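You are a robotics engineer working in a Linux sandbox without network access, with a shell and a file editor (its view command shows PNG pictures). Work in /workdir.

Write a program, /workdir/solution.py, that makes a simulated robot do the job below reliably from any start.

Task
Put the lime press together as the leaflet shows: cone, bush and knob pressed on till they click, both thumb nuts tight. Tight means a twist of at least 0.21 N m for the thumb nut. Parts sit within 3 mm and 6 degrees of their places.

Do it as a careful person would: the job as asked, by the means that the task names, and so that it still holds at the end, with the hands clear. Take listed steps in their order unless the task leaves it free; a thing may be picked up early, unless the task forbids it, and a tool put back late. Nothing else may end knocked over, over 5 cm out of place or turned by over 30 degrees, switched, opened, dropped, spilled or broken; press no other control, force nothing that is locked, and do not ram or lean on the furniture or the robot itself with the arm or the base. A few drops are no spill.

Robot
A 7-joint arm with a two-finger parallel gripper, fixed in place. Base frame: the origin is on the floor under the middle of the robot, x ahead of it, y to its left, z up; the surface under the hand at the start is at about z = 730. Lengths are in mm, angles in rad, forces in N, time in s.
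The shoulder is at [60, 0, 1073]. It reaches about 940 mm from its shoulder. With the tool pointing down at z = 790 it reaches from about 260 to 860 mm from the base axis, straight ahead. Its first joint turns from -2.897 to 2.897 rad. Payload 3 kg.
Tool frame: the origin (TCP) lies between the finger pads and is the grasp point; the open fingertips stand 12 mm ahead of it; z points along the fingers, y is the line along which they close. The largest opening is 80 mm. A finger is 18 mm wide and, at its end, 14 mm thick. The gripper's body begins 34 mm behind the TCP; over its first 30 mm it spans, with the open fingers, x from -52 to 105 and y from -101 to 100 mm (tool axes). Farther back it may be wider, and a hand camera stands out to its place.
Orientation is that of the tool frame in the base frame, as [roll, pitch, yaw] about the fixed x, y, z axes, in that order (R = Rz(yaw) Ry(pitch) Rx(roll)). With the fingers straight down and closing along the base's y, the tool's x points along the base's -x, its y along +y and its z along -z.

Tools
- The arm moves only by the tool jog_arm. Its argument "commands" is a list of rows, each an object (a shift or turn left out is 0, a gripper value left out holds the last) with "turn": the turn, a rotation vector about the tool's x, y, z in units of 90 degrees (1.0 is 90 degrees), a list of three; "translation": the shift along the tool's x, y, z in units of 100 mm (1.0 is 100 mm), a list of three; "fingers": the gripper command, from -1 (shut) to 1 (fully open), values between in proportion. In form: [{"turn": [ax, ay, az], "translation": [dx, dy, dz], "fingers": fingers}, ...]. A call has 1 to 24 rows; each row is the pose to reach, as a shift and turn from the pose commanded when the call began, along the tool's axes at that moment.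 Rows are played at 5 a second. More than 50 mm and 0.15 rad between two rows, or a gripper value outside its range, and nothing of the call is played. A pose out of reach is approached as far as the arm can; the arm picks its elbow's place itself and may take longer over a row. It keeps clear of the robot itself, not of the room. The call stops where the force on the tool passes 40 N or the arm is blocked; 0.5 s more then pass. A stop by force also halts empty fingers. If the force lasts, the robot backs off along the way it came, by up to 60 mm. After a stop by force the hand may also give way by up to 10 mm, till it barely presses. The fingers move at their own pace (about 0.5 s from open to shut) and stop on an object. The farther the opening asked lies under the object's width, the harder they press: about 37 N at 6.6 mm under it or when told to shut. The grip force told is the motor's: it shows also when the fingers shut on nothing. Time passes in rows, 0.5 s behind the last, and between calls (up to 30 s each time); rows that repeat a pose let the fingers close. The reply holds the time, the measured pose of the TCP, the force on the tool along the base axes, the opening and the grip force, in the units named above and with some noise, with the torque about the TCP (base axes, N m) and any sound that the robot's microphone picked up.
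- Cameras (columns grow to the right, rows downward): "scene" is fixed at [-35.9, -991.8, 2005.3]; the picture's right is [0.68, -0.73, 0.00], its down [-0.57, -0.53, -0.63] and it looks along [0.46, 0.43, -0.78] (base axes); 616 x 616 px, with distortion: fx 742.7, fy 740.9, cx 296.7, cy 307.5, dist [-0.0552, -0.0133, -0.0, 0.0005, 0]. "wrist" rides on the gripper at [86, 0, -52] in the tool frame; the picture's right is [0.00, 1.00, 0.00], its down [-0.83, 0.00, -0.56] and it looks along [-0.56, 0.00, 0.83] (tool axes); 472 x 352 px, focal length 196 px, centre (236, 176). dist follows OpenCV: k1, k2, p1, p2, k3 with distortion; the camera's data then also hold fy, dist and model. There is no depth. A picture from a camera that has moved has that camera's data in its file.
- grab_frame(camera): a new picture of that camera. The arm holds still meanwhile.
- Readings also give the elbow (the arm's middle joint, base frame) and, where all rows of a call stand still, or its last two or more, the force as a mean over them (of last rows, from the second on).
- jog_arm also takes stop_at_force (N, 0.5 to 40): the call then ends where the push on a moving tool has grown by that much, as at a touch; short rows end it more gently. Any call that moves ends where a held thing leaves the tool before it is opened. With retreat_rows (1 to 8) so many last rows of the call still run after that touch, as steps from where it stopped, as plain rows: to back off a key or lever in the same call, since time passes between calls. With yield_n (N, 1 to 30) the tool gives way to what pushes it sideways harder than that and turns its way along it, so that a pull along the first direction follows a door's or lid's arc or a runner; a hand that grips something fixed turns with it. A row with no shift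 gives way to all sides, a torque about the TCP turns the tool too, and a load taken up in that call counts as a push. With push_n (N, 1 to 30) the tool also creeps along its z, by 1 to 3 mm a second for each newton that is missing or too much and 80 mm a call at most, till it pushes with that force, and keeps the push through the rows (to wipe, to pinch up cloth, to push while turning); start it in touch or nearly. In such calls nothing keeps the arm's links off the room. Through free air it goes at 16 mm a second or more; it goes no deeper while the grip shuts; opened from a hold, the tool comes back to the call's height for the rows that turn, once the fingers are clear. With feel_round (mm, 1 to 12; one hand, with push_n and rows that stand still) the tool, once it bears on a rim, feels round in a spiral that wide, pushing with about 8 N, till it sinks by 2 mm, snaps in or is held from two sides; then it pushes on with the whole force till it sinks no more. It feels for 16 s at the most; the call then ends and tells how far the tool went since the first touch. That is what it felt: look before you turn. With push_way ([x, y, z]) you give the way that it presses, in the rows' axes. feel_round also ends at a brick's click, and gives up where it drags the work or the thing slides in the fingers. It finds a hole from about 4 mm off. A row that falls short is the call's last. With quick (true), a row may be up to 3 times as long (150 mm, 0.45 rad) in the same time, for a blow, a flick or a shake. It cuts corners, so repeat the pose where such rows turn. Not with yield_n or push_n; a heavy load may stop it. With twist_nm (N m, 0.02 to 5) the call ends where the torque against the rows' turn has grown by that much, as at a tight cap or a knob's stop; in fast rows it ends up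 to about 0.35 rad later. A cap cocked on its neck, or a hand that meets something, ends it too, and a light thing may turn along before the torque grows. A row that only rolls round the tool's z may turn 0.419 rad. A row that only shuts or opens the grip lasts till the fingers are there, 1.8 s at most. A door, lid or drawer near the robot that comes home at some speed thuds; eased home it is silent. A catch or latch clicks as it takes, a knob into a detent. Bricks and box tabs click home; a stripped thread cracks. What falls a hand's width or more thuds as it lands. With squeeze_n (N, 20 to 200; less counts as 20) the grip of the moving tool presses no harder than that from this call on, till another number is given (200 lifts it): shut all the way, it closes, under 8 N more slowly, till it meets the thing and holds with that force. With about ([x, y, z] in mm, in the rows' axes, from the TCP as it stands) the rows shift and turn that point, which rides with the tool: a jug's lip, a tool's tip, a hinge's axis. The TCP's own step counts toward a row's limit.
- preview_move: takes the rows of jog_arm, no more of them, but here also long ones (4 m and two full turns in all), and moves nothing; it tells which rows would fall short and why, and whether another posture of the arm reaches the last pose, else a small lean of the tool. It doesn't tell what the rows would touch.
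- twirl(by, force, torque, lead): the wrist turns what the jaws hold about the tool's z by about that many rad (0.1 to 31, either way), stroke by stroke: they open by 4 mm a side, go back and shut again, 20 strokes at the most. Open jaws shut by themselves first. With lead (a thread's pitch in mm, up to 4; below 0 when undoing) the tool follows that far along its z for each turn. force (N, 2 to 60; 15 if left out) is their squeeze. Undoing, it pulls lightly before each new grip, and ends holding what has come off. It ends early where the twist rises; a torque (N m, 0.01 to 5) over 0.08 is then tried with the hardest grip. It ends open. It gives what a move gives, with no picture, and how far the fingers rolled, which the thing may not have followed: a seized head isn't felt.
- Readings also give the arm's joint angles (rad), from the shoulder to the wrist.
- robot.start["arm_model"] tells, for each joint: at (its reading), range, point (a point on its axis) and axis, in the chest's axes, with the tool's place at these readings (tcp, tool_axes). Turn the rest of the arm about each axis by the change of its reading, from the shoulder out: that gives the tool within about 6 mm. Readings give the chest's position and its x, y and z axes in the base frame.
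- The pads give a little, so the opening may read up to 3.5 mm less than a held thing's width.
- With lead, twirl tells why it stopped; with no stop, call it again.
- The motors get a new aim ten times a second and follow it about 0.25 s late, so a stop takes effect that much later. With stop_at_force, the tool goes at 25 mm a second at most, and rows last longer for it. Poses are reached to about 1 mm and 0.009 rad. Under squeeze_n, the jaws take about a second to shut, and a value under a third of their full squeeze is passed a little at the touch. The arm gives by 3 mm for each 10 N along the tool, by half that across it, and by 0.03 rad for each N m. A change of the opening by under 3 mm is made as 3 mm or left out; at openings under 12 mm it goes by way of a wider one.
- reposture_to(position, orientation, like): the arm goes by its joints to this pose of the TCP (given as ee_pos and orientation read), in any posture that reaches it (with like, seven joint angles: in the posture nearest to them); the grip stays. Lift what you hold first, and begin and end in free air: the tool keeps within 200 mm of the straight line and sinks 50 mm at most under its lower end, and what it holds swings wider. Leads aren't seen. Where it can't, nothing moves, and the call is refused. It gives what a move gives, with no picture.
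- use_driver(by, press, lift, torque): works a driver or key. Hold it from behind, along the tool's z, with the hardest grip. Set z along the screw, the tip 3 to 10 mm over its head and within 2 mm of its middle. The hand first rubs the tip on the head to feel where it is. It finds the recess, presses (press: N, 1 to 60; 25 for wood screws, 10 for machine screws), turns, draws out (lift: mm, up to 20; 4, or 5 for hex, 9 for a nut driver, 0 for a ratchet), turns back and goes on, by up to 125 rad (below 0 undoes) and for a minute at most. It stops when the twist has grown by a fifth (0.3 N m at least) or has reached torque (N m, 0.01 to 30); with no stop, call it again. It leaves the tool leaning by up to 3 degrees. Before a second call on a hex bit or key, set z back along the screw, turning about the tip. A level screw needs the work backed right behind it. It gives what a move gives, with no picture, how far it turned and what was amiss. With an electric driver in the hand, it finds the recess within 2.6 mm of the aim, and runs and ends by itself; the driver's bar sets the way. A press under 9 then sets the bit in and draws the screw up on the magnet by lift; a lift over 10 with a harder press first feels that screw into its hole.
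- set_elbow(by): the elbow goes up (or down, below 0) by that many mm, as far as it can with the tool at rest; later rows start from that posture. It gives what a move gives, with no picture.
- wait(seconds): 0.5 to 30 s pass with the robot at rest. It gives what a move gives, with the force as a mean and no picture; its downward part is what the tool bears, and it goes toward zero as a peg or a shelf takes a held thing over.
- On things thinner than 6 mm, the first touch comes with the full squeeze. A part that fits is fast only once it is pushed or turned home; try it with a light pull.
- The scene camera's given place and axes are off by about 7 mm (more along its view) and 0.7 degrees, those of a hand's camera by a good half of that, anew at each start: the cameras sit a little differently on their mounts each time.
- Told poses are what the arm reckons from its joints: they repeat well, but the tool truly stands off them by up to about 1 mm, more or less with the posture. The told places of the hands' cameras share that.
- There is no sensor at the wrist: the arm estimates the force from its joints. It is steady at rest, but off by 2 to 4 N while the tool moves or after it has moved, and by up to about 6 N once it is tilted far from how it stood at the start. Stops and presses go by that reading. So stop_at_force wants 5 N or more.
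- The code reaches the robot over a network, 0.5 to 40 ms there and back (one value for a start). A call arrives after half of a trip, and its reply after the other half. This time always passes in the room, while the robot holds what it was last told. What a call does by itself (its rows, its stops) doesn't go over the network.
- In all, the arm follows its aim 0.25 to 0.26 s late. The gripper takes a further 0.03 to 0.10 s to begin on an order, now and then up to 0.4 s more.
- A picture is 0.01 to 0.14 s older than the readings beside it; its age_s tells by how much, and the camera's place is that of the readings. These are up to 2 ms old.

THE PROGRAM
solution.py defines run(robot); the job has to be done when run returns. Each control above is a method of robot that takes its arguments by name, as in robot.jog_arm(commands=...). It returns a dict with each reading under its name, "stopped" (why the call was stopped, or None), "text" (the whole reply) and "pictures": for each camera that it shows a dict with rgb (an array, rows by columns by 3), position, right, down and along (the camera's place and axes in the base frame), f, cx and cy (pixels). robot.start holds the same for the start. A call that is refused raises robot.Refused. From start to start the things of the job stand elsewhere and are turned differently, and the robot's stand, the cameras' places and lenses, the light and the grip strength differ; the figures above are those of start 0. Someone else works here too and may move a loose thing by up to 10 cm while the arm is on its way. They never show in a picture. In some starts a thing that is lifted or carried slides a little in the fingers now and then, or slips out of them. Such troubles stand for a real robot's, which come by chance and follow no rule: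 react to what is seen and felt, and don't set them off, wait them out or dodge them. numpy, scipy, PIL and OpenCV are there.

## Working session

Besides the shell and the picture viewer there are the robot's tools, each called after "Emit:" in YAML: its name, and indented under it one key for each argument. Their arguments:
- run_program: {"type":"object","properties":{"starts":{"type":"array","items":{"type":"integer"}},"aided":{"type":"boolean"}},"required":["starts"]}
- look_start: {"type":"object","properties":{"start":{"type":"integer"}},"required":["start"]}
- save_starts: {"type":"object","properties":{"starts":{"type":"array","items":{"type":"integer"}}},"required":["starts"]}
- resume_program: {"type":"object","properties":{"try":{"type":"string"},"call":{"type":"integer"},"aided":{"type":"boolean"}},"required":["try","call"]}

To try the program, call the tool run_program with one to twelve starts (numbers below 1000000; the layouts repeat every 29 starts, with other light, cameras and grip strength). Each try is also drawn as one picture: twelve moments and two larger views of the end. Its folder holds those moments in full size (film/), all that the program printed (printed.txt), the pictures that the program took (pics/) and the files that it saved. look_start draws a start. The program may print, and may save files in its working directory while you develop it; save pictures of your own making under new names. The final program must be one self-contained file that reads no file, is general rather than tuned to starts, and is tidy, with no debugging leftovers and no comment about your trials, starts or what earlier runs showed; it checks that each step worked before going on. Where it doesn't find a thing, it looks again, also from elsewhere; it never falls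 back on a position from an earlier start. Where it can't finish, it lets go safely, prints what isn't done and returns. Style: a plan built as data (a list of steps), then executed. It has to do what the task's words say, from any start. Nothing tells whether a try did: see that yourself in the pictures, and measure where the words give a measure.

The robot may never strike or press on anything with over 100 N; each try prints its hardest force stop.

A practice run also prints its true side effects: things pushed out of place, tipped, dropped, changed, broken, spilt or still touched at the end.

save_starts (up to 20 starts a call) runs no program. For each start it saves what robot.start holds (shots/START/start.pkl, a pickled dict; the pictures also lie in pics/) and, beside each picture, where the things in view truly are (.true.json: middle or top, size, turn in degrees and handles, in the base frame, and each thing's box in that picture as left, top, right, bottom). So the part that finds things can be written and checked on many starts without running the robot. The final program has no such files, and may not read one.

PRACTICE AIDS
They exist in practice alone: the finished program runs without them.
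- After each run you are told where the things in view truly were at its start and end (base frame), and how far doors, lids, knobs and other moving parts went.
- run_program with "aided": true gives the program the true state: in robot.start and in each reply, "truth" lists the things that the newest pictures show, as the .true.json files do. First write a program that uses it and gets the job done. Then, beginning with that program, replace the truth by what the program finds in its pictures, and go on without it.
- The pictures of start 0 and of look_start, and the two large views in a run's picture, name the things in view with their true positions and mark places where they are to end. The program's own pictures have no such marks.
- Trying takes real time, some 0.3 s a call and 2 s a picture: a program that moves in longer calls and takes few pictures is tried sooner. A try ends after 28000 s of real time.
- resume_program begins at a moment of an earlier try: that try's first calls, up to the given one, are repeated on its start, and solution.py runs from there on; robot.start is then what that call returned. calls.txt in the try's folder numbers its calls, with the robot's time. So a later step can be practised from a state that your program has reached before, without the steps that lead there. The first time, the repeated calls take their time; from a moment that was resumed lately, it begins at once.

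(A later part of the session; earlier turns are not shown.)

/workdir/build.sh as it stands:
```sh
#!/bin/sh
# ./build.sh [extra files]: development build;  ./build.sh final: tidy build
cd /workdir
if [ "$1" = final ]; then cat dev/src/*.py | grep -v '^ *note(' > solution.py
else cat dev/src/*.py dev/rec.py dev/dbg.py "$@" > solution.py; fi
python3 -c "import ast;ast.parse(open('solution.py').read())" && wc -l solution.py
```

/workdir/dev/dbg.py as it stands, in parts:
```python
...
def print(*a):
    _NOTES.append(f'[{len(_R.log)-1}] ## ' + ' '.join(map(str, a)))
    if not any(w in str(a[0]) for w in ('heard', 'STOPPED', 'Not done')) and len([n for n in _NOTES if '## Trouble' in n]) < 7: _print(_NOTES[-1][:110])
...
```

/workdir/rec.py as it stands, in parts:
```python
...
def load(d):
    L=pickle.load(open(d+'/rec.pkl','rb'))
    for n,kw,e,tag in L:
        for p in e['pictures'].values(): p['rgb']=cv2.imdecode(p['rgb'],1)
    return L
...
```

```bash
cd /workdir; ls runs/063_start1034/pics | wc -l; ls runs/063_start1034/pics | head -8; ls runs/063_start1034/film; awk '$2>740 && $2<1130' runs/063_start1034/calls.txt | awk '{printf "%s:%s:%s ", $1,$2,substr($4,1,4)}'; cat mont.py; cat runs/063_start1034/pics/$(ls runs/063_start1034/pics | grep json | sed -n 5p)
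```

```text
640
000_scene.json
000_scene.png
000_wrist.json
000_wrist.png
003_wrist.json
003_wrist.png
008_wrist.json
008_wrist.png
00_0s.png
01_77s.png
02_117s.png
03_187s.png
04_266s.png
05_409s.png
06_581s.png
07_967s.png
08_1130s.png
09_1392s.png
10_1630s.png
11_1989s.png
395:743.7:jog_ 396:744.6:jog_ 397:773.6:twir 398:775.5:jog_ 399:777.0:jog_ 400:777.8:jog_ 401:778.6:jog_ 402:779.5:jog_ 403:781.6:jog_ 404:782.5:jog_ 405:783.6:jog_ 406:784.4:jog_ 407:785.3:jog_ 408:787.2:jog_ 409:788.2:jog_ 410:790.0:jog_ 411:790.8:jog_ 412:791.7:jog_ 413:792.7:jog_ 414:794.9:repo 415:794.9:grab 416:799.4:repo 417:799.5:grab 418:805.1:repo 419:805.1:grab 420:809.1:repo 421:809.1:grab 422:814.7:repo 423:814.7:grab 424:822.2:repo 425:823.1:jog_ 426:824.6:repo 427:826.0:repo 428:826.0:grab 429:827.7:repo 430:827.8:grab 431:829.5:repo 432:831.1:repo 433:831.1:grab 434:839.9:repo 435:841.3:repo 436:842.0:jog_ 437:843.9:repo 438:844.0:grab 439:845.5:repo 440:845.5:grab 441:847.9:repo 442:847.9:grab 443:857.1:repo 444:857.1:grab 445:861.0:repo 446:861.1:grab 447:867.4:repo 448:867.4:grab 449:874.3:repo 450:875.1:jog_ 451:877.1:repo 452:877.1:grab 453:879.2:repo 454:879.3:grab 455:881.0:repo 456:881.1:grab 457:889.0:repo 458:889.8:jog_ 459:891.2:repo 460:892.6:repo 461:892.6:grab 462:894.2:repo 463:894.2:grab 464:895.9:repo 465:897.5:repo 466:897.6:grab 467:905.9:repo 468:908.0:repo 469:908.0:grab 470:912.7:repo 471:912.7:grab 472:918.2:repo 473:918.3:grab 474:923.1:jog_ 475:925.3:repo 476:926.1:jog_ 477:928.1:repo 478:928.1:grab 479:929.8:repo 480:929.8:grab 481:931.5:repo 482:931.6:grab 483:941.1:repo 484:941.2:grab 485:945.0:repo 486:945.0:grab 487:949.1:repo 488:949.1:grab 489:953.0:repo 490:953.0:grab 491:959.3:repo 492:959.3:grab 493:967.2:repo 494:968.0:jog_ 495:970.0:repo 496:970.0:grab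 497:972.1:repo 498:972.1:grab 499:973.9:repo 500:974.0:grab 501:981.5:repo 502:983.0:jog_ 503:984.4:repo 504:985.8:repo 505:985.8:grab 506:987.4:repo 507:987.4:grab 508:989.1:repo 509:990.7:repo 510:990.7:grab 511:999.3:repo 512:1000.6:repo 513:1000.7:grab 514:1004.6:repo 515:1004.6:grab 516:1010.8:repo 517:1010.9:grab 518:1018.3:repo 519:1019.1:jog_ 520:1021.1:repo 521:1021.1:grab 522:1022.6:repo 523:1022.7:grab 524:1025.0:repo 525:1025.0:grab 526:1033.4:repo 527:1034.2:jog_ 528:1036.2:repo 529:1036.2:grab 530:1038.3:repo 531:1038.3:grab 532:1039.9:repo 533:1039.9:grab 534:1046.6:repo 535:1046.7:grab 536:1051.3:repo 537:1051.3:grab 538:1057.6:repo 539:1057.6:grab 540:1062.5:jog_ 541:1065.5:repo 542:1066.2:jog_ 543:1067.6:repo 544:1069.2:repo 545:1069.2:grab 546:1070.9:repo 547:1070.9:grab 548:1072.6:repo 549:1074.3:repo 550:1074.3:grab 551:1083.9:repo 552:1085.3:repo 553:1085.4:grab 554:1089.2:repo 555:1089.2:grab 556:1093.3:repo 557:1093.3:grab 558:1097.2:repo 559:1097.2:grab 560:1099.6:repo 561:1101.7:repo 562:1103.7:repo 563:1105.7:repo 564:1105.7:grab 565:1112.3:repo 566:1114.0:repo 567:1114.7:jog_ 568:1116.8:repo 569:1116.8:grab 570:1119.0:repo 571:1119.1:grab 572:1120.7:repo 573:1120.7:grab 574:1129.8:repo import sys, cv2, numpy as np, glob
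def br(im):
    im=im.astype(np.float32); g=np.percentile(im,99.0)
    return np.clip((im/g)**0.8*255,0,255).astype(np.uint8)
out=sys.argv[1]; s=float(sys.argv[2]); cols=int(sys.argv[3]); fs=sys.argv[4:]
ims=[]
for f in fs:
    im=cv2.resize(br(cv2.imread(f)),None,fx=s,fy=s,interpolation=cv2.INTER_CUBIC if s>=1 else cv2.INTER_AREA)
    cv2.putText(im,f.split('/')[-1][:-4],(5,15),0,0.5,(0,255,255),1); ims.append(im)
H=max(i.shape[0] for i in ims); W=max(i.shape[1] for i in ims)
ims=[cv2.copyMakeBorder(i,0,H-i.shape[0],0,W-i.shape[1],0) for i in ims]
while len(ims)%cols: ims.append(ims[0]*0)
cv2.imwrite(out,np.vstack([np.hstack(ims[i:i+cols]) for i in range(0,len(ims),cols)]))
{"position": [435.2, -55.9, 1159.0], "right": [0.0132, 0.9999, -0.0018], "down": [0.9246, -0.0117, 0.3807], "along": [0.3807, -0.0067, -0.9247], "f": 196.3, "cx": 236.0, "cy": 176.0, "age_s": 0.069}
```

```bash
cd /workdir; awk '$2>540 && $2<830' runs/063_start1034/calls.txt | awk '{printf "%s:%s:%s ", $1,$2,substr($4,1,4)}'; echo; python3 - <<'EOF'
import json,glob
for f in sorted(glob.glob('/workdir/runs/063_start1034/pics/*_wrist.json')):
    n=int(f.split('/')[-1][:3])
    if 290<n<425:
        j=json.load(open(f)); print(n,j['position'],j['along'])
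EOF
```

```text
351:550.6:repo 352:550.7:grab 353:555.3:repo 354:555.4:grab 355:557.3:jog_ 356:558.9:repo 357:560.1:jog_ 358:560.1:grab 359:564.0:repo 360:564.1:grab 361:571.3:jog_ 362:573.1:repo 363:573.2:grab 364:574.0:jog_ 365:577.3:jog_ 366:578.8:jog_ 367:580.9:jog_ 368:580.9:grab 369:583.2:jog_ 370:584.9:repo 371:586.3:jog_ 372:586.3:grab 373:587.2:jog_ 374:588.4:jog_ 375:589.3:jog_ 376:590.2:jog_ 377:591.7:repo 378:591.7:grab 379:595.6:repo 380:595.6:grab 381:598.4:repo 382:598.5:grab 383:599.3:jog_ 384:600.5:jog_ 385:601.2:jog_ 386:603.0:jog_ 387:667.1:twir 388:669.1:jog_ 389:670.0:jog_ 390:674.6:jog_ 391:675.5:jog_ 392:736.3:twir 393:738.2:jog_ 394:739.1:jog_ 395:743.7:jog_ 396:744.6:jog_ 397:773.6:twir 398:775.5:jog_ 399:777.0:jog_ 400:777.8:jog_ 401:778.6:jog_ 402:779.5:jog_ 403:781.6:jog_ 404:782.5:jog_ 405:783.6:jog_ 406:784.4:jog_ 407:785.3:jog_ 408:787.2:jog_ 409:788.2:jog_ 410:790.0:jog_ 411:790.8:jog_ 412:791.7:jog_ 413:792.7:jog_ 414:794.9:repo 415:794.9:grab 416:799.4:repo 417:799.5:grab 418:805.1:repo 419:805.1:grab 420:809.1:repo 421:809.1:grab 422:814.7:repo 423:814.7:grab 424:822.2:repo 425:823.1:jog_ 426:824.6:repo 427:826.0:repo 428:826.0:grab 429:827.7:repo 430:827.8:grab 431:829.5:repo 
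298 [595.5, -103.9, 1052.2] [0.4905, 0.2804, -0.8251]
300 [771.5, -96.4, 1052.4] [-0.4878, 0.2798, -0.8269]
302 [756.1, -92.4, 1025.3] [-0.4859, 0.2803, -0.8279]
314 [559.8, -83.1, 888.4] [-0.4854, 0.2803, -0.8281]
316 [384.1, -90.6, 887.8] [0.4891, 0.2809, -0.8257]
319 [370.6, -33.4, 835.8] [0.7471, -0.0191, -0.6644]
325 [369.7, -32.6, 804.4] [0.7468, -0.0176, -0.6649]
326 [369.8, -32.6, 804.3] [0.7468, -0.0177, -0.6649]
334 [442.5, 208.0, 897.9] [0.4859, -0.2829, -0.8269]
336 [535.8, 59.2, 897.7] [-0.0015, 0.5628, -0.8266]
339 [531.8, 74.5, 858.9] [-0.0005, 0.5623, -0.8269]
345 [531.4, 74.8, 836.7] [-0.0006, 0.5629, -0.8265]
352 [437.8, -309.2, 1159.1] [0.3778, 0.0004, -0.9259]
354 [438.1, -48.3, 1158.9] [0.3792, 0.0, -0.9254]
356 [438.5, 212.8, 1159.1] [0.3826, -0.0063, -0.9239]
359 [591.4, -71.0, 1066.6] [0.4872, -0.2777, -0.828]
361 [685.5, -219.6, 1066.4] [0.0027, 0.564, -0.8257]
364 [686.5, -296.8, 866.0] [0.6543, -0.3827, -0.6523]
366 [629.3, -366.9, 1006.2] [0.5621, 0.0007, -0.8271]
370 [710.2, -361.2, 836.1] [0.7441, 0.0002, -0.6681]
376 [709.3, -361.2, 816.0] [0.7452, -0.0004, -0.6669]
377 [709.3, -361.2, 816.0] [0.7452, -0.0004, -0.6669]
386 [508.0, -213.5, 1158.0] [0.329, -0.1836, -0.9262]
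388 [507.7, -15.8, 1158.8] [0.3317, -0.1805, -0.9259]
390 [508.6, 115.2, 1158.4] [0.329, 0.1832, -0.9264]
393 [581.0, -123.8, 1066.2] [0.5576, -0.0, -0.8301]
395 [735.9, -203.7, 1065.8] [-0.2815, 0.4885, -0.8259]
399 [743.6, 146.4, 898.6] [-0.4859, 0.2832, -0.8268]
401 [567.8, 139.7, 898.9] [0.487, 0.2805, -0.8271]
404 [571.2, 216.1, 858.5] [0.5439, -0.1425, -0.8269]
410 [571.2, 216.4, 836.6] [0.5401, -0.1461, -0.8288]
414 [621.6, -57.3, 1006.7] [0.3984, -0.3945, -0.8281]
420 [591.7, -70.6, 1066.0] [0.4888, -0.2784, -0.8268]
422 [686.0, -218.9, 1066.5] [0.0, 0.5636, -0.826]
424 [756.1, -160.3, 1022.0] [-0.4874, 0.2816, -0.8266]
```

```bash
cd /workdir; P=runs/063_start1034/pics; python3 mont.py /tmp/m.png 1 3 $P/339_wrist.png $P/345_wrist.png $P/370_wrist.png $P/376_wrist.png $P/377_wrist.png $P/386_wrist.png $P/388_wrist.png $P/390_wrist.png $P/410_wrist.png; sed -n 300,352p runs/063_start1034/calls.txt | awk '{printf "%s:%s:%s ", $1,$2,substr($4,1,4)}'; ls $P | grep png | sed -n 60,130p | tr '\n' ' '
```

```text
300:454.4:jog_ 301:455.4:repo 302:455.4:grab 303:456.2:jog_ 304:459.6:jog_ 305:460.5:jog_ 306:462.6:jog_ 307:462.6:grab 308:465.2:jog_ 309:466.8:repo 310:468.9:jog_ 311:471.9:repo 312:473.1:jog_ 313:475.7:repo 314:475.7:grab 315:477.4:repo 316:477.4:grab 317:479.0:repo 318:479.1:grab 319:491.2:repo 320:491.3:grab 321:495.2:repo 322:495.2:grab 323:498.1:repo 324:500.2:repo 325:500.2:grab 326:502.7:repo 327:502.7:grab 328:509.7:jog_ 329:511.1:repo 330:512.0:jog_ 331:512.0:grab 332:512.8:jog_ 333:516.0:jog_ 334:516.9:jog_ 335:519.0:jog_ 336:519.1:grab 337:519.2:grab 338:522.2:jog_ 339:524.1:repo 340:526.3:jog_ 341:528.4:jog_ 342:529.6:jog_ 343:532.0:repo 344:533.2:jog_ 345:535.3:repo 346:535.4:grab 347:537.5:repo 348:537.5:grab 349:539.2:repo 350:539.3:grab 351:550.6:repo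 352:550.7:grab 136_wrist.png 138_wrist.png 148_wrist.png 151_wrist.png 154_wrist.png 160_wrist.png 164_wrist.png 173_wrist.png 175_wrist.png 177_wrist.png 180_wrist.png 183_wrist.png 193_wrist.png 195_wrist.png 197_wrist.png 200_wrist.png 202_wrist.png 204_wrist.png 206_wrist.png 210_wrist.png 215_wrist.png 219_wrist.png 222_wrist.png 231_wrist.png 234_wrist.png 238_wrist.png 240_wrist.png 243_wrist.png 249_wrist.png 257_wrist.png 259_wrist.png 263_wrist.png 266_wrist.png 268_wrist.png 272_wrist.png 276_wrist.png 280_wrist.png 285_wrist.png 290_wrist.png 298_wrist.png 300_wrist.png 302_wrist.png 314_wrist.png 316_wrist.png 319_wrist.png 325_wrist.png 326_wrist.png 334_wrist.png 336_wrist.png 339_wrist.png 345_wrist.png 352_wrist.png 354_wrist.png 356_wrist.png 359_wrist.png 361_wrist.png 364_wrist.png 366_wrist.png 370_wrist.png 376_wrist.png 377_wrist.png 386_wrist.png 388_wrist.png 390_wrist.png 393_wrist.png 395_wrist.png 399_wrist.png 401_wrist.png 404_wrist.png 410_wrist.png 414_wrist.png 
```

View /tmp/m.png

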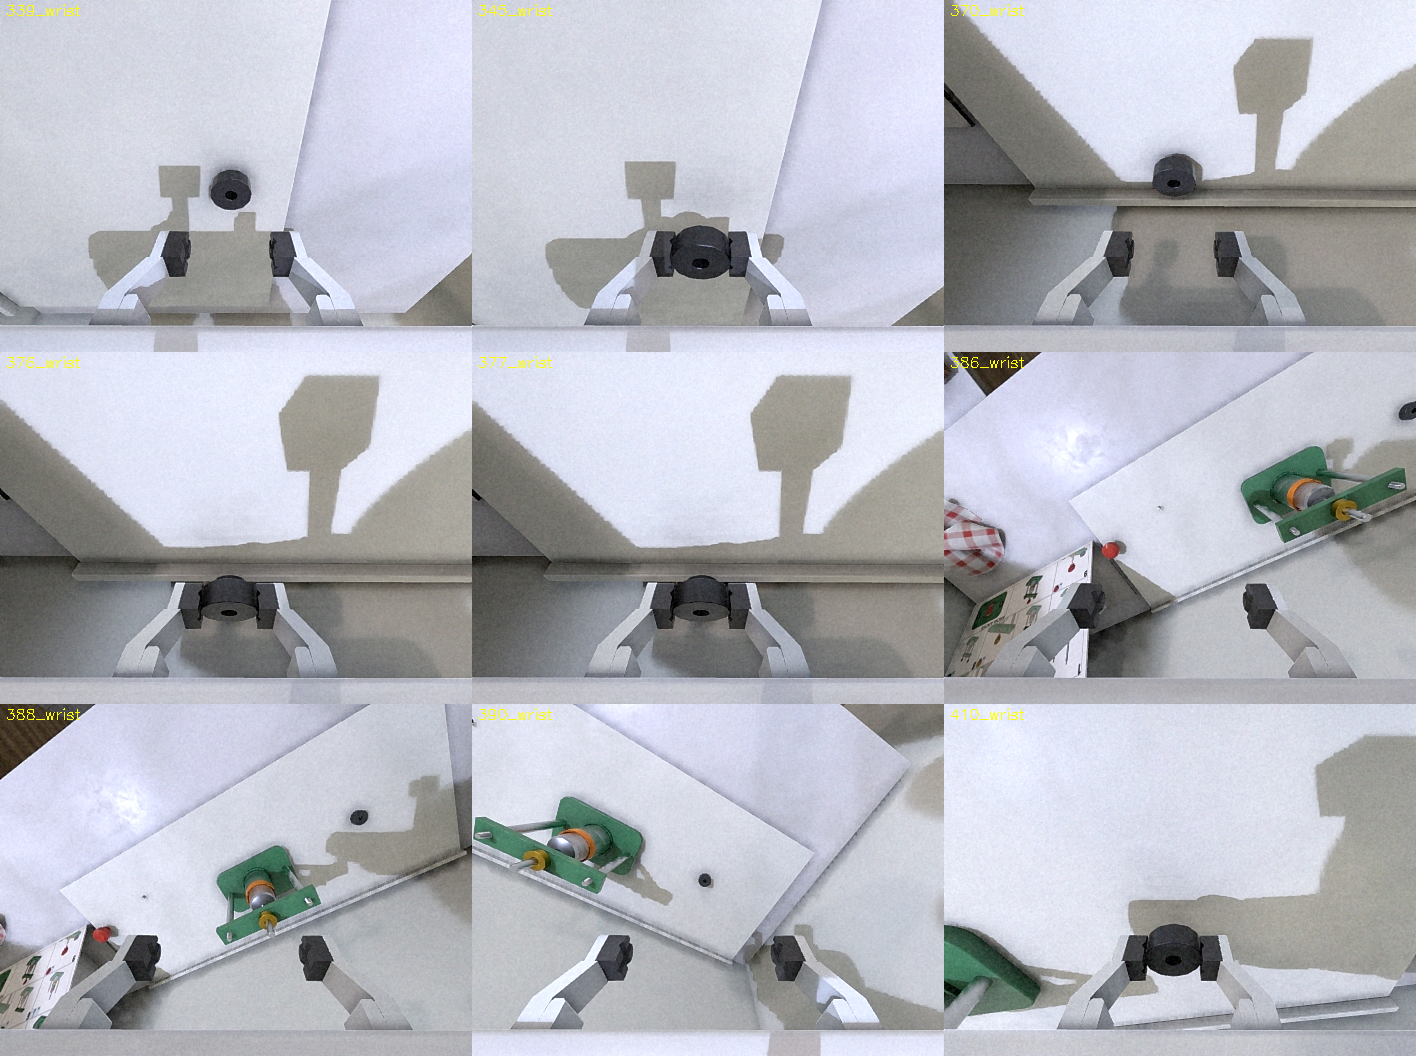

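```bash
cd /workdir; cat dev/src/c_arm.py | sed -n 1,75p; cat dev/rec.py; grep -l "slipped" runs/0{2[3-9],3[0-9],44}_*/printed.txt | while read f; do d=$(dirname $f); echo -n "$d:$(grep -c slipped $f):$(ls $d | grep -c rec.pkl) "; done
```

```text
# ---------------------------------------------------------------- the arm

class Trouble(Exception):
    """Something didn't go as planned; the step may be tried again."""


class Refusal(Trouble):
    """The robot wouldn't make a move."""


class Linkage:
    """The arm's kinematics. Every method works on a whole batch of postures."""

    def __init__(self, start):
        model = start["arm_model"]
        chest = np.eye(4)
        chest[:3, :3], chest[:3, 3] = np.transpose(start["chest axes"]), start["chest position"]
        self.home, self.range = np.array(model["at"]), np.array(model["range"])
        self.points = apply(chest, model["point"])
        axes = np.array(model["axis"]) @ chest[:3, :3].T
        self.axes = axes / norm(axes, axis=1, keepdims=True)
        turn = Rotation.from_matrix(np.transpose(model["tool_axes"])).as_rotvec()
        self.tool = chest @ frame(model["tcp"], turn)
        self.twists = np.zeros((7, 4, 4))
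        for twist, axis, point in zip(self.twists, self.axes, self.points):
            twist[:3, :3], twist[:3, 3] = np.cross(np.eye(3), axis), np.cross(point, axis)
        self.shoulder, elbow, wrist = self.points[[1, 3, 5]]
        side, motor = self.axes[5], apply(self.tool, (0, 0, -207))
        self.balls = (
            [(2, p, 85) for p in np.linspace(self.shoulder, elbow, 5)[2:]]
            + [(4, p, 80) for p in np.linspace(elbow, wrist, 8)[:4]]
            + [(4, p + 75 * side, 52) for p in np.linspace(wrist, wrist - 200 * self.axes[4], 6)]
            + [(4, wrist + d * side, 62) for d in (0, 40, 76)]
            + [(5, p, 54) for p in (motor, (motor + wrist) / 2, apply(self.tool, (0, 0, -245)))])

    def links(self, postures):
        """How each link has moved from its place at the start."""
        angles = (np.atleast_2d(postures) - self.home)[..., None, None]
        steps = np.eye(4) + np.sin(angles) * self.twists + (1 - np.cos(angles)) * (self.twists @ self.twists)
        for joint in range(1, 7):
            steps[:, joint] = steps[:, joint - 1] @ steps[:, joint]
        return steps

    def pose(self, posture):
        return self.links(posture)[0, 6] @ self.tool

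    def reach(self, goals, seeds, rounds=14):
        """The postures nearest the seeds that put the tool at the goals, and which of them do."""
        postures = np.array(seeds, float)
        for _ in range(rounds):
            links = self.links(postures)
            tools = links[:, 6] @ self.tool
            turn = Rotation.from_matrix(goals[:, :3, :3] @ tools[:, :3, :3].transpose(0, 2, 1))
            error = np.c_[(goals - tools)[:, :3, 3] / 300, turn.as_rotvec()]
            axes = np.einsum("njab,jb->nja", links[..., :3, :3], self.axes)
            points = np.einsum("njab,jb->nja", links[..., :3, :3], self.points) + links[..., :3, 3]
            rates = np.concatenate([np.cross(axes, tools[:, None, :3, 3] - points) / 300, axes], axis=2)
            weights = np.linalg.solve(rates.transpose(0, 2, 1) @ rates + 1e-4 * np.eye(6), error[..., None])
            step = (rates @ weights)[..., 0]
            postures += step / np.maximum(1, np.abs(step).max(1, keepdims=True) / 0.4)
        room = np.minimum(postures - self.range[:, 0], self.range[:, 1] - postures)
        return postures, (norm(error, axis=1) < 1e-3) & (room.min(1) > 0.15) & (postures[:, 3] > 0.62)

    def seeds(self, goals, swivel):
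        """Postures with the elbow up, swung sideways by swivel, that suit the goals roughly."""
        wrists = goals[:, :3, 3] - 207 * goals[:, :3, 2] - self.shoulder
        azimuth = heading(wrists.T)
        roll = azimuth - heading(goals[:, :3, 1].T) + PI / 2
        middle = self.range[6].mean()
        return np.transpose(np.broadcast_arrays(
            azimuth - swivel, 0.4, swivel, 1.9, 0, 0.9, middle + wrap(roll - middle)))

    def track(self, posture, shift):
        """The postures at every 10 mm of a straight shift of the tool, and whether each is in reach."""
        tool, parts = self.pose(posture), np.linspace(np.zeros(3), shift, int(norm(shift) / 10 + 0.9) + 1)


# ================= development recorder =================
import pickle as _pk, time as _tm, traceback as _tb
np.set_printoptions(precision=2, suppress=True, linewidth=170)
class _Rec:
    def __init__(s, robot):
        s._r = robot; s.start = robot.start; s.Refused = robot.Refused; s.log = []; s.tag = ''; s.truth = {}; s.npic = 0
        s._keep('start', {}, robot.start)
    def _keep(s, name, kw, r):
        e = dict(r); e.pop('text', None)
        e['pictures'] = {c: {**p, 'rgb': cv2.imencode('.png', p['rgb'])[1]} for c, p in (r.get('pictures') or {}).items()}
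        s.log.append((name, kw, e, s.tag))
        if r.get('truth') is not None: s.truth = r['truth']
    def __getattr__(s, name):
        f = getattr(s._r, name)
        def call(**kw):
            r = f(**kw); s._keep(name, kw, r)
            if name == 'grab_frame': s.npic += 1
            if r.get('stopped') and 'stop_at_force' not in kw and 'twist_nm' not in kw and name != 'twirl': print(f'  [{len(s.log)-1}] STOPPED {name}: {r["stopped"]} F={r.get("contact_force")} p={r.get("ee_pos")}')
            if r.get('heard'): print(f'  [{len(s.log)-1}] heard {r["heard"]} in {name}')
            return r
        return call
    def save(s): _pk.dump(s.log, open('rec.pkl', 'wb'))
runs/023_start20:5:1 runs/024_start6:3:1 runs/027_start2:1:1 runs/030_start1:2:1 runs/030_start19:1:1 runs/031_start4:2:1 runs/032_start2:1:1 runs/032_start28:3:1 runs/034_start204:1:1 runs/035_start2:3:1 runs/035_start28:1:1 runs/035_start5:1:1 runs/044_start1015:2:1 runs/044_start1019:1:1 runs/044_start1022:2:1 runs/044_start1024:5:1 
```

```bash
cd /workdir; cat > /tmp/t70.py <<'EOF'
import pickle,glob,numpy as np,re,os
np.set_printoptions(precision=0,suppress=True,linewidth=200)
for f in sorted(glob.glob('/workdir/runs/0*/rec.pkl')):
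    d=os.path.dirname(f); n=int(d.split('/')[-1][:3])
    if n<23 or n>44 or n in (34,42,43): continue
    if 'slipped' not in open(d+'/printed.txt').read(): continue
    L=pickle.load(open(f,'rb'))
    for i in range(2,len(L)):
        name,kw,e,_=L[i]; p=L[i-1][2]
        st=str(e.get('stopped'))
        if 'left the tool' in st or (p.get('grasp_force',0)>5 and p['finger_gap']>6 and e['finger_gap']<4 and p['finger_gap']<70):
            a,b=np.array(p['ee_pos']),np.array(e['ee_pos'])
            goal=kw.get('position')
            print(d.split('/')[-1],i,name,f"w{p['finger_gap']:.0f} dt{e['clock']-p['clock']:.1f}",a,'->',b,'goal',None if goal is None else np.array(goal),st[:25],e.get('heard'))
EOF
python3 /tmp/t70.py
```

```text
Traceback (most recent call last):
  File "/tmp/t70.py", line 11, in <module>
    if 'left the tool' in st or (p.get('grasp_force',0)>5 and p['finger_gap']>6 and e['finger_gap']<4 and p['finger_gap']<70):
                                                                                    ~^^^^^^^^^^^^^^
KeyError: 'finger_gap'
```

```bash
cd /workdir; sed -i "s/for i in range(2,len(L)):/L=[l for l in L if 'finger_gap' in l[2]]\n    for i in range(2,len(L)):/" /tmp/t70.py; python3 /tmp/t70.py; sed -n 75,154p dev/src/c_arm.py
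```

```text
023_start20 25 jog_arm w57 dt2.0 [ 391.  501. 1033.] -> [390. 501. 846.] goal None stopped in row 7: the hel None
023_start20 42 reposture_to w57 dt3.2 [429. 451. 832.] -> [392. 478. 844.] goal [392. 503. 893.] the held thing left the t None
023_start20 265 reposture_to w47 dt2.1 [378. 501. 876.] -> [358. 478. 840.] goal [372. 486. 893.] the held thing left the t None
023_start20 292 reposture_to w57 dt2.8 [206. 555. 869.] -> [367. 499. 867.] goal [393. 503. 891.] the held thing left the t None
023_start20 340 reposture_to w57 dt1.3 [377. 497. 874.] -> [373. 492. 861.] goal [391. 505. 848.] the held thing left the t thud
024_start6 165 reposture_to w10 dt2.1 [644. 212. 870.] -> [651. 279. 870.] goal [652. 281. 870.] the held thing left the t None
024_start6 246 reposture_to w27 dt2.3 [ 578. -203.  818.] -> [ 584. -165.  831.] goal [529. -83. 865.] the held thing left the t None
024_start6 352 reposture_to w37 dt4.6 [ 585. -148.  818.] -> [ 541. -189.  821.] goal [ 532. -200.  827.] the held thing left the t None
027_start2 355 reposture_to w37 dt1.5 [ 643. -340.  878.] -> [735. -45. 962.] goal [733.  50. 989.] the held thing left the t thud
030_start1 142 reposture_to w27 dt1.1 [672. 176. 824.] -> [671. 191. 833.] goal [ 576.  435. 1016.] the held thing left the t None
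030_start1 190 reposture_to w18 dt0.6 [572. 291. 845.] -> [572. 291. 846.] goal [ 607.  379. 1000.] the held thing left the t None
030_start19 133 jog_arm w27 dt1.3 [543.   9. 765.] -> [542.   8. 795.] goal None stopped in row 4: the hel None
031_start4 51 jog_arm w58 dt1.5 [587. 448. 894.] -> [587. 449. 860.] goal None stopped in row 2: the hel None
031_start4 190 reposture_to w27 dt2.6 [711. 121. 795.] -> [702. 203. 846.] goal [ 574.  436. 1017.] the held thing left the t None
032_start2 138 jog_arm w32 dt2.0 [580. 319. 755.] -> [580. 319. 785.] goal None stopped in row 8: the hel None
032_start28 31 jog_arm w57 dt1.9 [731.  50. 920.] -> [732.  50. 833.] goal None stopped in row 3: the hel None
032_start28 56 jog_arm w57 dt1.2 [732.  51. 894.] -> [732.  50. 860.] goal None stopped in row 2: the hel None
032_start28 159 reposture_to w27 dt2.1 [ 639. -172.  795.] -> [700.  10. 997.] goal [ 695.   48. 1040.] the held thing left the t thud
035_start2 49 jog_arm w58 dt1.6 [732.  49. 919.] -> [730.  48. 832.] goal None stopped in row 3: the hel None
035_start2 174 jog_arm w32 dt2.8 [ 799. -281.  787.] -> [ 740. -259.  870.] goal None stopped in row 4: the hel None
035_start2 362 reposture_to w37 dt1.4 [ 644. -338.  882.] -> [731. -93. 951.] goal [732.  50. 990.] the held thing left the t thud
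035_start28 319 reposture_to w37 dt1.5 [ 676. -349.  914.] -> [ 721. -178.  954.] goal [ 580.  260. 1009.] the held thing left the t thud
035_start5 134 jog_arm w29 dt2.6 [655. 399. 787.] -> [655. 399. 857.] goal None stopped in row 3: the hel None
044_start1015 296 jog_arm w29 dt3.1 [ 683. -507.  790.] -> [ 683. -507.  998.] goal None stopped in row 8: the hel thud
044_start1015 325 reposture_to w29 dt1.2 [ 623. -393.  853.] -> [ 616. -381.  844.] goal [ 585. -324.  813.] the held thing left the t None
044_start1019 233 reposture_to w28 dt1.4 [719. 188. 965.] -> [641. 316. 961.] goal [353. 510. 945.] the held thing left the t thud
044_start1022 28 jog_arm w57 dt1.2 [ 681.  -53. 1009.] -> [682. -53. 940.] goal None stopped in row 4: the hel thud
044_start1022 93 reposture_to w57 dt2.0 [ 532. -202.  908.] -> [ 682.  -50. 1038.] goal [ 683.  -52. 1038.] the held thing left the t thud
044_start1024 49 jog_arm w58 dt1.7 [ 682. -151. 1038.] -> [ 682. -151.  918.] goal None stopped in row 5: the hel thud
044_start1024 69 reposture_to w56 dt1.4 [610. 144. 853.] -> [682. -52. 955.] goal [ 684. -152. 1013.] the held thing left the t thud
044_start1024 254 reposture_to w26 dt1.5 [572.  25. 896.] -> [614. -19. 923.] goal [614. -20. 922.] the held thing left the t thud
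044_start1024 277 jog_arm w27 dt2.2 [564. -16. 759.] -> [564. -16. 790.] goal None stopped in row 8: the hel None
044_start1024 487 jog_arm w37 dt1.6 [ 590. -373.  763.] -> [ 590. -373.  787.] goal None stopped in row 7: the hel None
        tool, parts = self.pose(posture), np.linspace(np.zeros(3), shift, int(norm(shift) / 10 + 0.9) + 1)
        goals = np.array([shifted(tool, part) for part in parts])
        return self.reach(goals, np.tile(posture, (len(goals), 1)), rounds=8)

    def clearance(self, postures, bodies, hand_points):
        """For each posture, the least distance from the arm and hand to any of the bodies."""
        links = self.links(postures)
        least = clearance(links[:, 6] @ self.tool, bodies, hand_points)
        balls = np.stack([links[:, link, :3] @ np.append(p, 1) for link, p, _ in self.balls], axis=1)
        radii = np.array([radius for _, _, radius in self.balls])
        for body in bodies:
            away = body.distance(balls.reshape(-1, 3), 120).reshape(len(links), -1) - radii
            least = np.minimum(least, away.min(1))
        return least


class Arm:
    """The robot's controls, in terms of poses in the base frame."""

    def __init__(self, robot):
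        self.robot, self.state = robot, robot.start
        self.aim, self.clicked = self.pose, False

    @property
    def pose(self):
        turn = Rotation.from_euler("xyz", self.state["orientation"])
        return frame(self.state["ee_pos"], turn.as_rotvec())

    @property
    def posture(self):
        return np.array(self.state["joint angles"], float)

    @property
    def gap(self):
        return self.state["finger_gap"]

    def command(self, control, aim=None, **arguments):
        """Runs a control that is meant to end at aim; tells whether it ran to its end."""
        try:
            self.state = getattr(self.robot, control)(**arguments)
        except self.robot.Refused as refusal:
            raise Refusal(f"the robot refused {control}: {refusal}") from None
        self.clicked |= any(sound in str(self.state.get("heard")) for sound in ("snap", "click"))
        finished = not self.state["stopped"]
        self.aim = aim if finished and aim is not None else self.pose
        return finished

    def slide(self, goal, step=30.0, **options):
        """Moves the tool along a straight line; tells whether it got there."""
        change = inv(self.aim) @ goal
        shift, turn = change[:3, 3], Rotation.from_matrix(change[:3, :3]).as_rotvec()
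        count = int(max(norm(shift) / step, norm(turn) / 0.1)) + 1
        if count > 24:
            halfway = self.aim @ frame(shift / 2, turn / 2)
            return self.slide(halfway, step, **options) and self.slide(goal, step, **options)
        rows = [{"translation": (part * shift / 100).tolist(), "turn": (part * turn / (PI / 2)).tolist()}
                for part in np.arange(1, count + 1) / count]
        return self.command("jog_arm", goal, commands=rows, **options)

    def swing(self, goal, posture):
        """Moves joint by joint to the goal; tells whether it got there."""
        angles = Rotation.from_matrix(goal[:3, :3]).as_euler("xyz")
        return self.command("reposture_to", goal, position=goal[:3, 3].tolist(),
                            orientation=angles.tolist(), like=posture.tolist())

    def set_gap(self, gap, **options):
        row = {"fingers": float(np.clip(gap / 40 - 1, -1, 1))}
        self.command("jog_arm", self.aim, commands=[row], **options)

    def push_down(self, force, shift=(0, 0, 0)):
        """Pushes with the force, for a moment or along a shift."""
        axes = self.aim[:3, :3]
        steps = np.linspace(0, 1, int(np.clip(norm(shift) / 5, 8, 24)))
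        rows = [{"translation": (step / 100 * axes.T @ shift).tolist()} for step in steps]
        self.command("jog_arm", commands=rows, push_n=force, push_way=(-axes[2]).tolist())

    def stopped_by(self, *words):
        return any(word in (self.state["stopped"] or "") for word in words)
```

```bash
cd /workdir; cat runs/049_start1027/printed.txt | head; ./build.sh; cat dg.py
```

```text
[459] ## The lime press is put together.
1897 solution.py
#!/usr/bin/env python3
import sys,glob,re
for d in sorted(glob.glob(f'/workdir/runs/{sys.argv[1]}*')):
    try: N=open(d+'/notes.txt').read().split('\n')
    except Exception: continue
    print('==',d[14:],N[-2]); ins=[]
    for l in N:
        t=l.split('] ',1)[-1]; w=t.split()
        if not w: continue
        show=False
        if w[0]=='##': show='heard snap' not in t and 'put together' not in t
        elif w[0] in('grip','review','track','stock','stage','draw','drawn','pushed'): show=True
        elif w[0]=='insert': show=float(re.search(r'short by (\S+)',t)[1])>2.5
        elif w[0] in('inspect','find'):
            m=re.match(r'\S+ (.*?) (\d\.\d+) \[(.*?)\] t(\d+) \(true \[(.*?)\] t(\S+)\)',t)
            if m:
                e=sum((float(a)-float(b))**2 for a,b in zip(m[3].split(),m[5].split(',')))**.5
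                show=float(m[2])<.42 or e>(3 if w[0]=='inspect' else 8) or abs(float(m[4])-float(m[6]))>12
            else: show=float(re.search(r' (\d\.\d+) ',t+' ')[1])<.42 if re.search(r' (\d\.\d+) ',t+' ') else True
        elif w[0]=='hover': show=float(w[1])<.4
        elif w[0]=='mate': show=float(w[1])<.35
        elif w[0]=='sits':
            a,b=map(float,re.search(r'\[(.*?)\]',t)[1].split()); show=a<.4 or a<.8*b
        elif w[0]=='proof': show='torque' not in t
        elif w[0]=='after': show='False' in t
        elif w[0] in('Traceback',): show=True
        if show: print('  ',re.sub(r'\s+',' ',l)[:int(sys.argv[2]) if sys.argv[2:] else 170])
```

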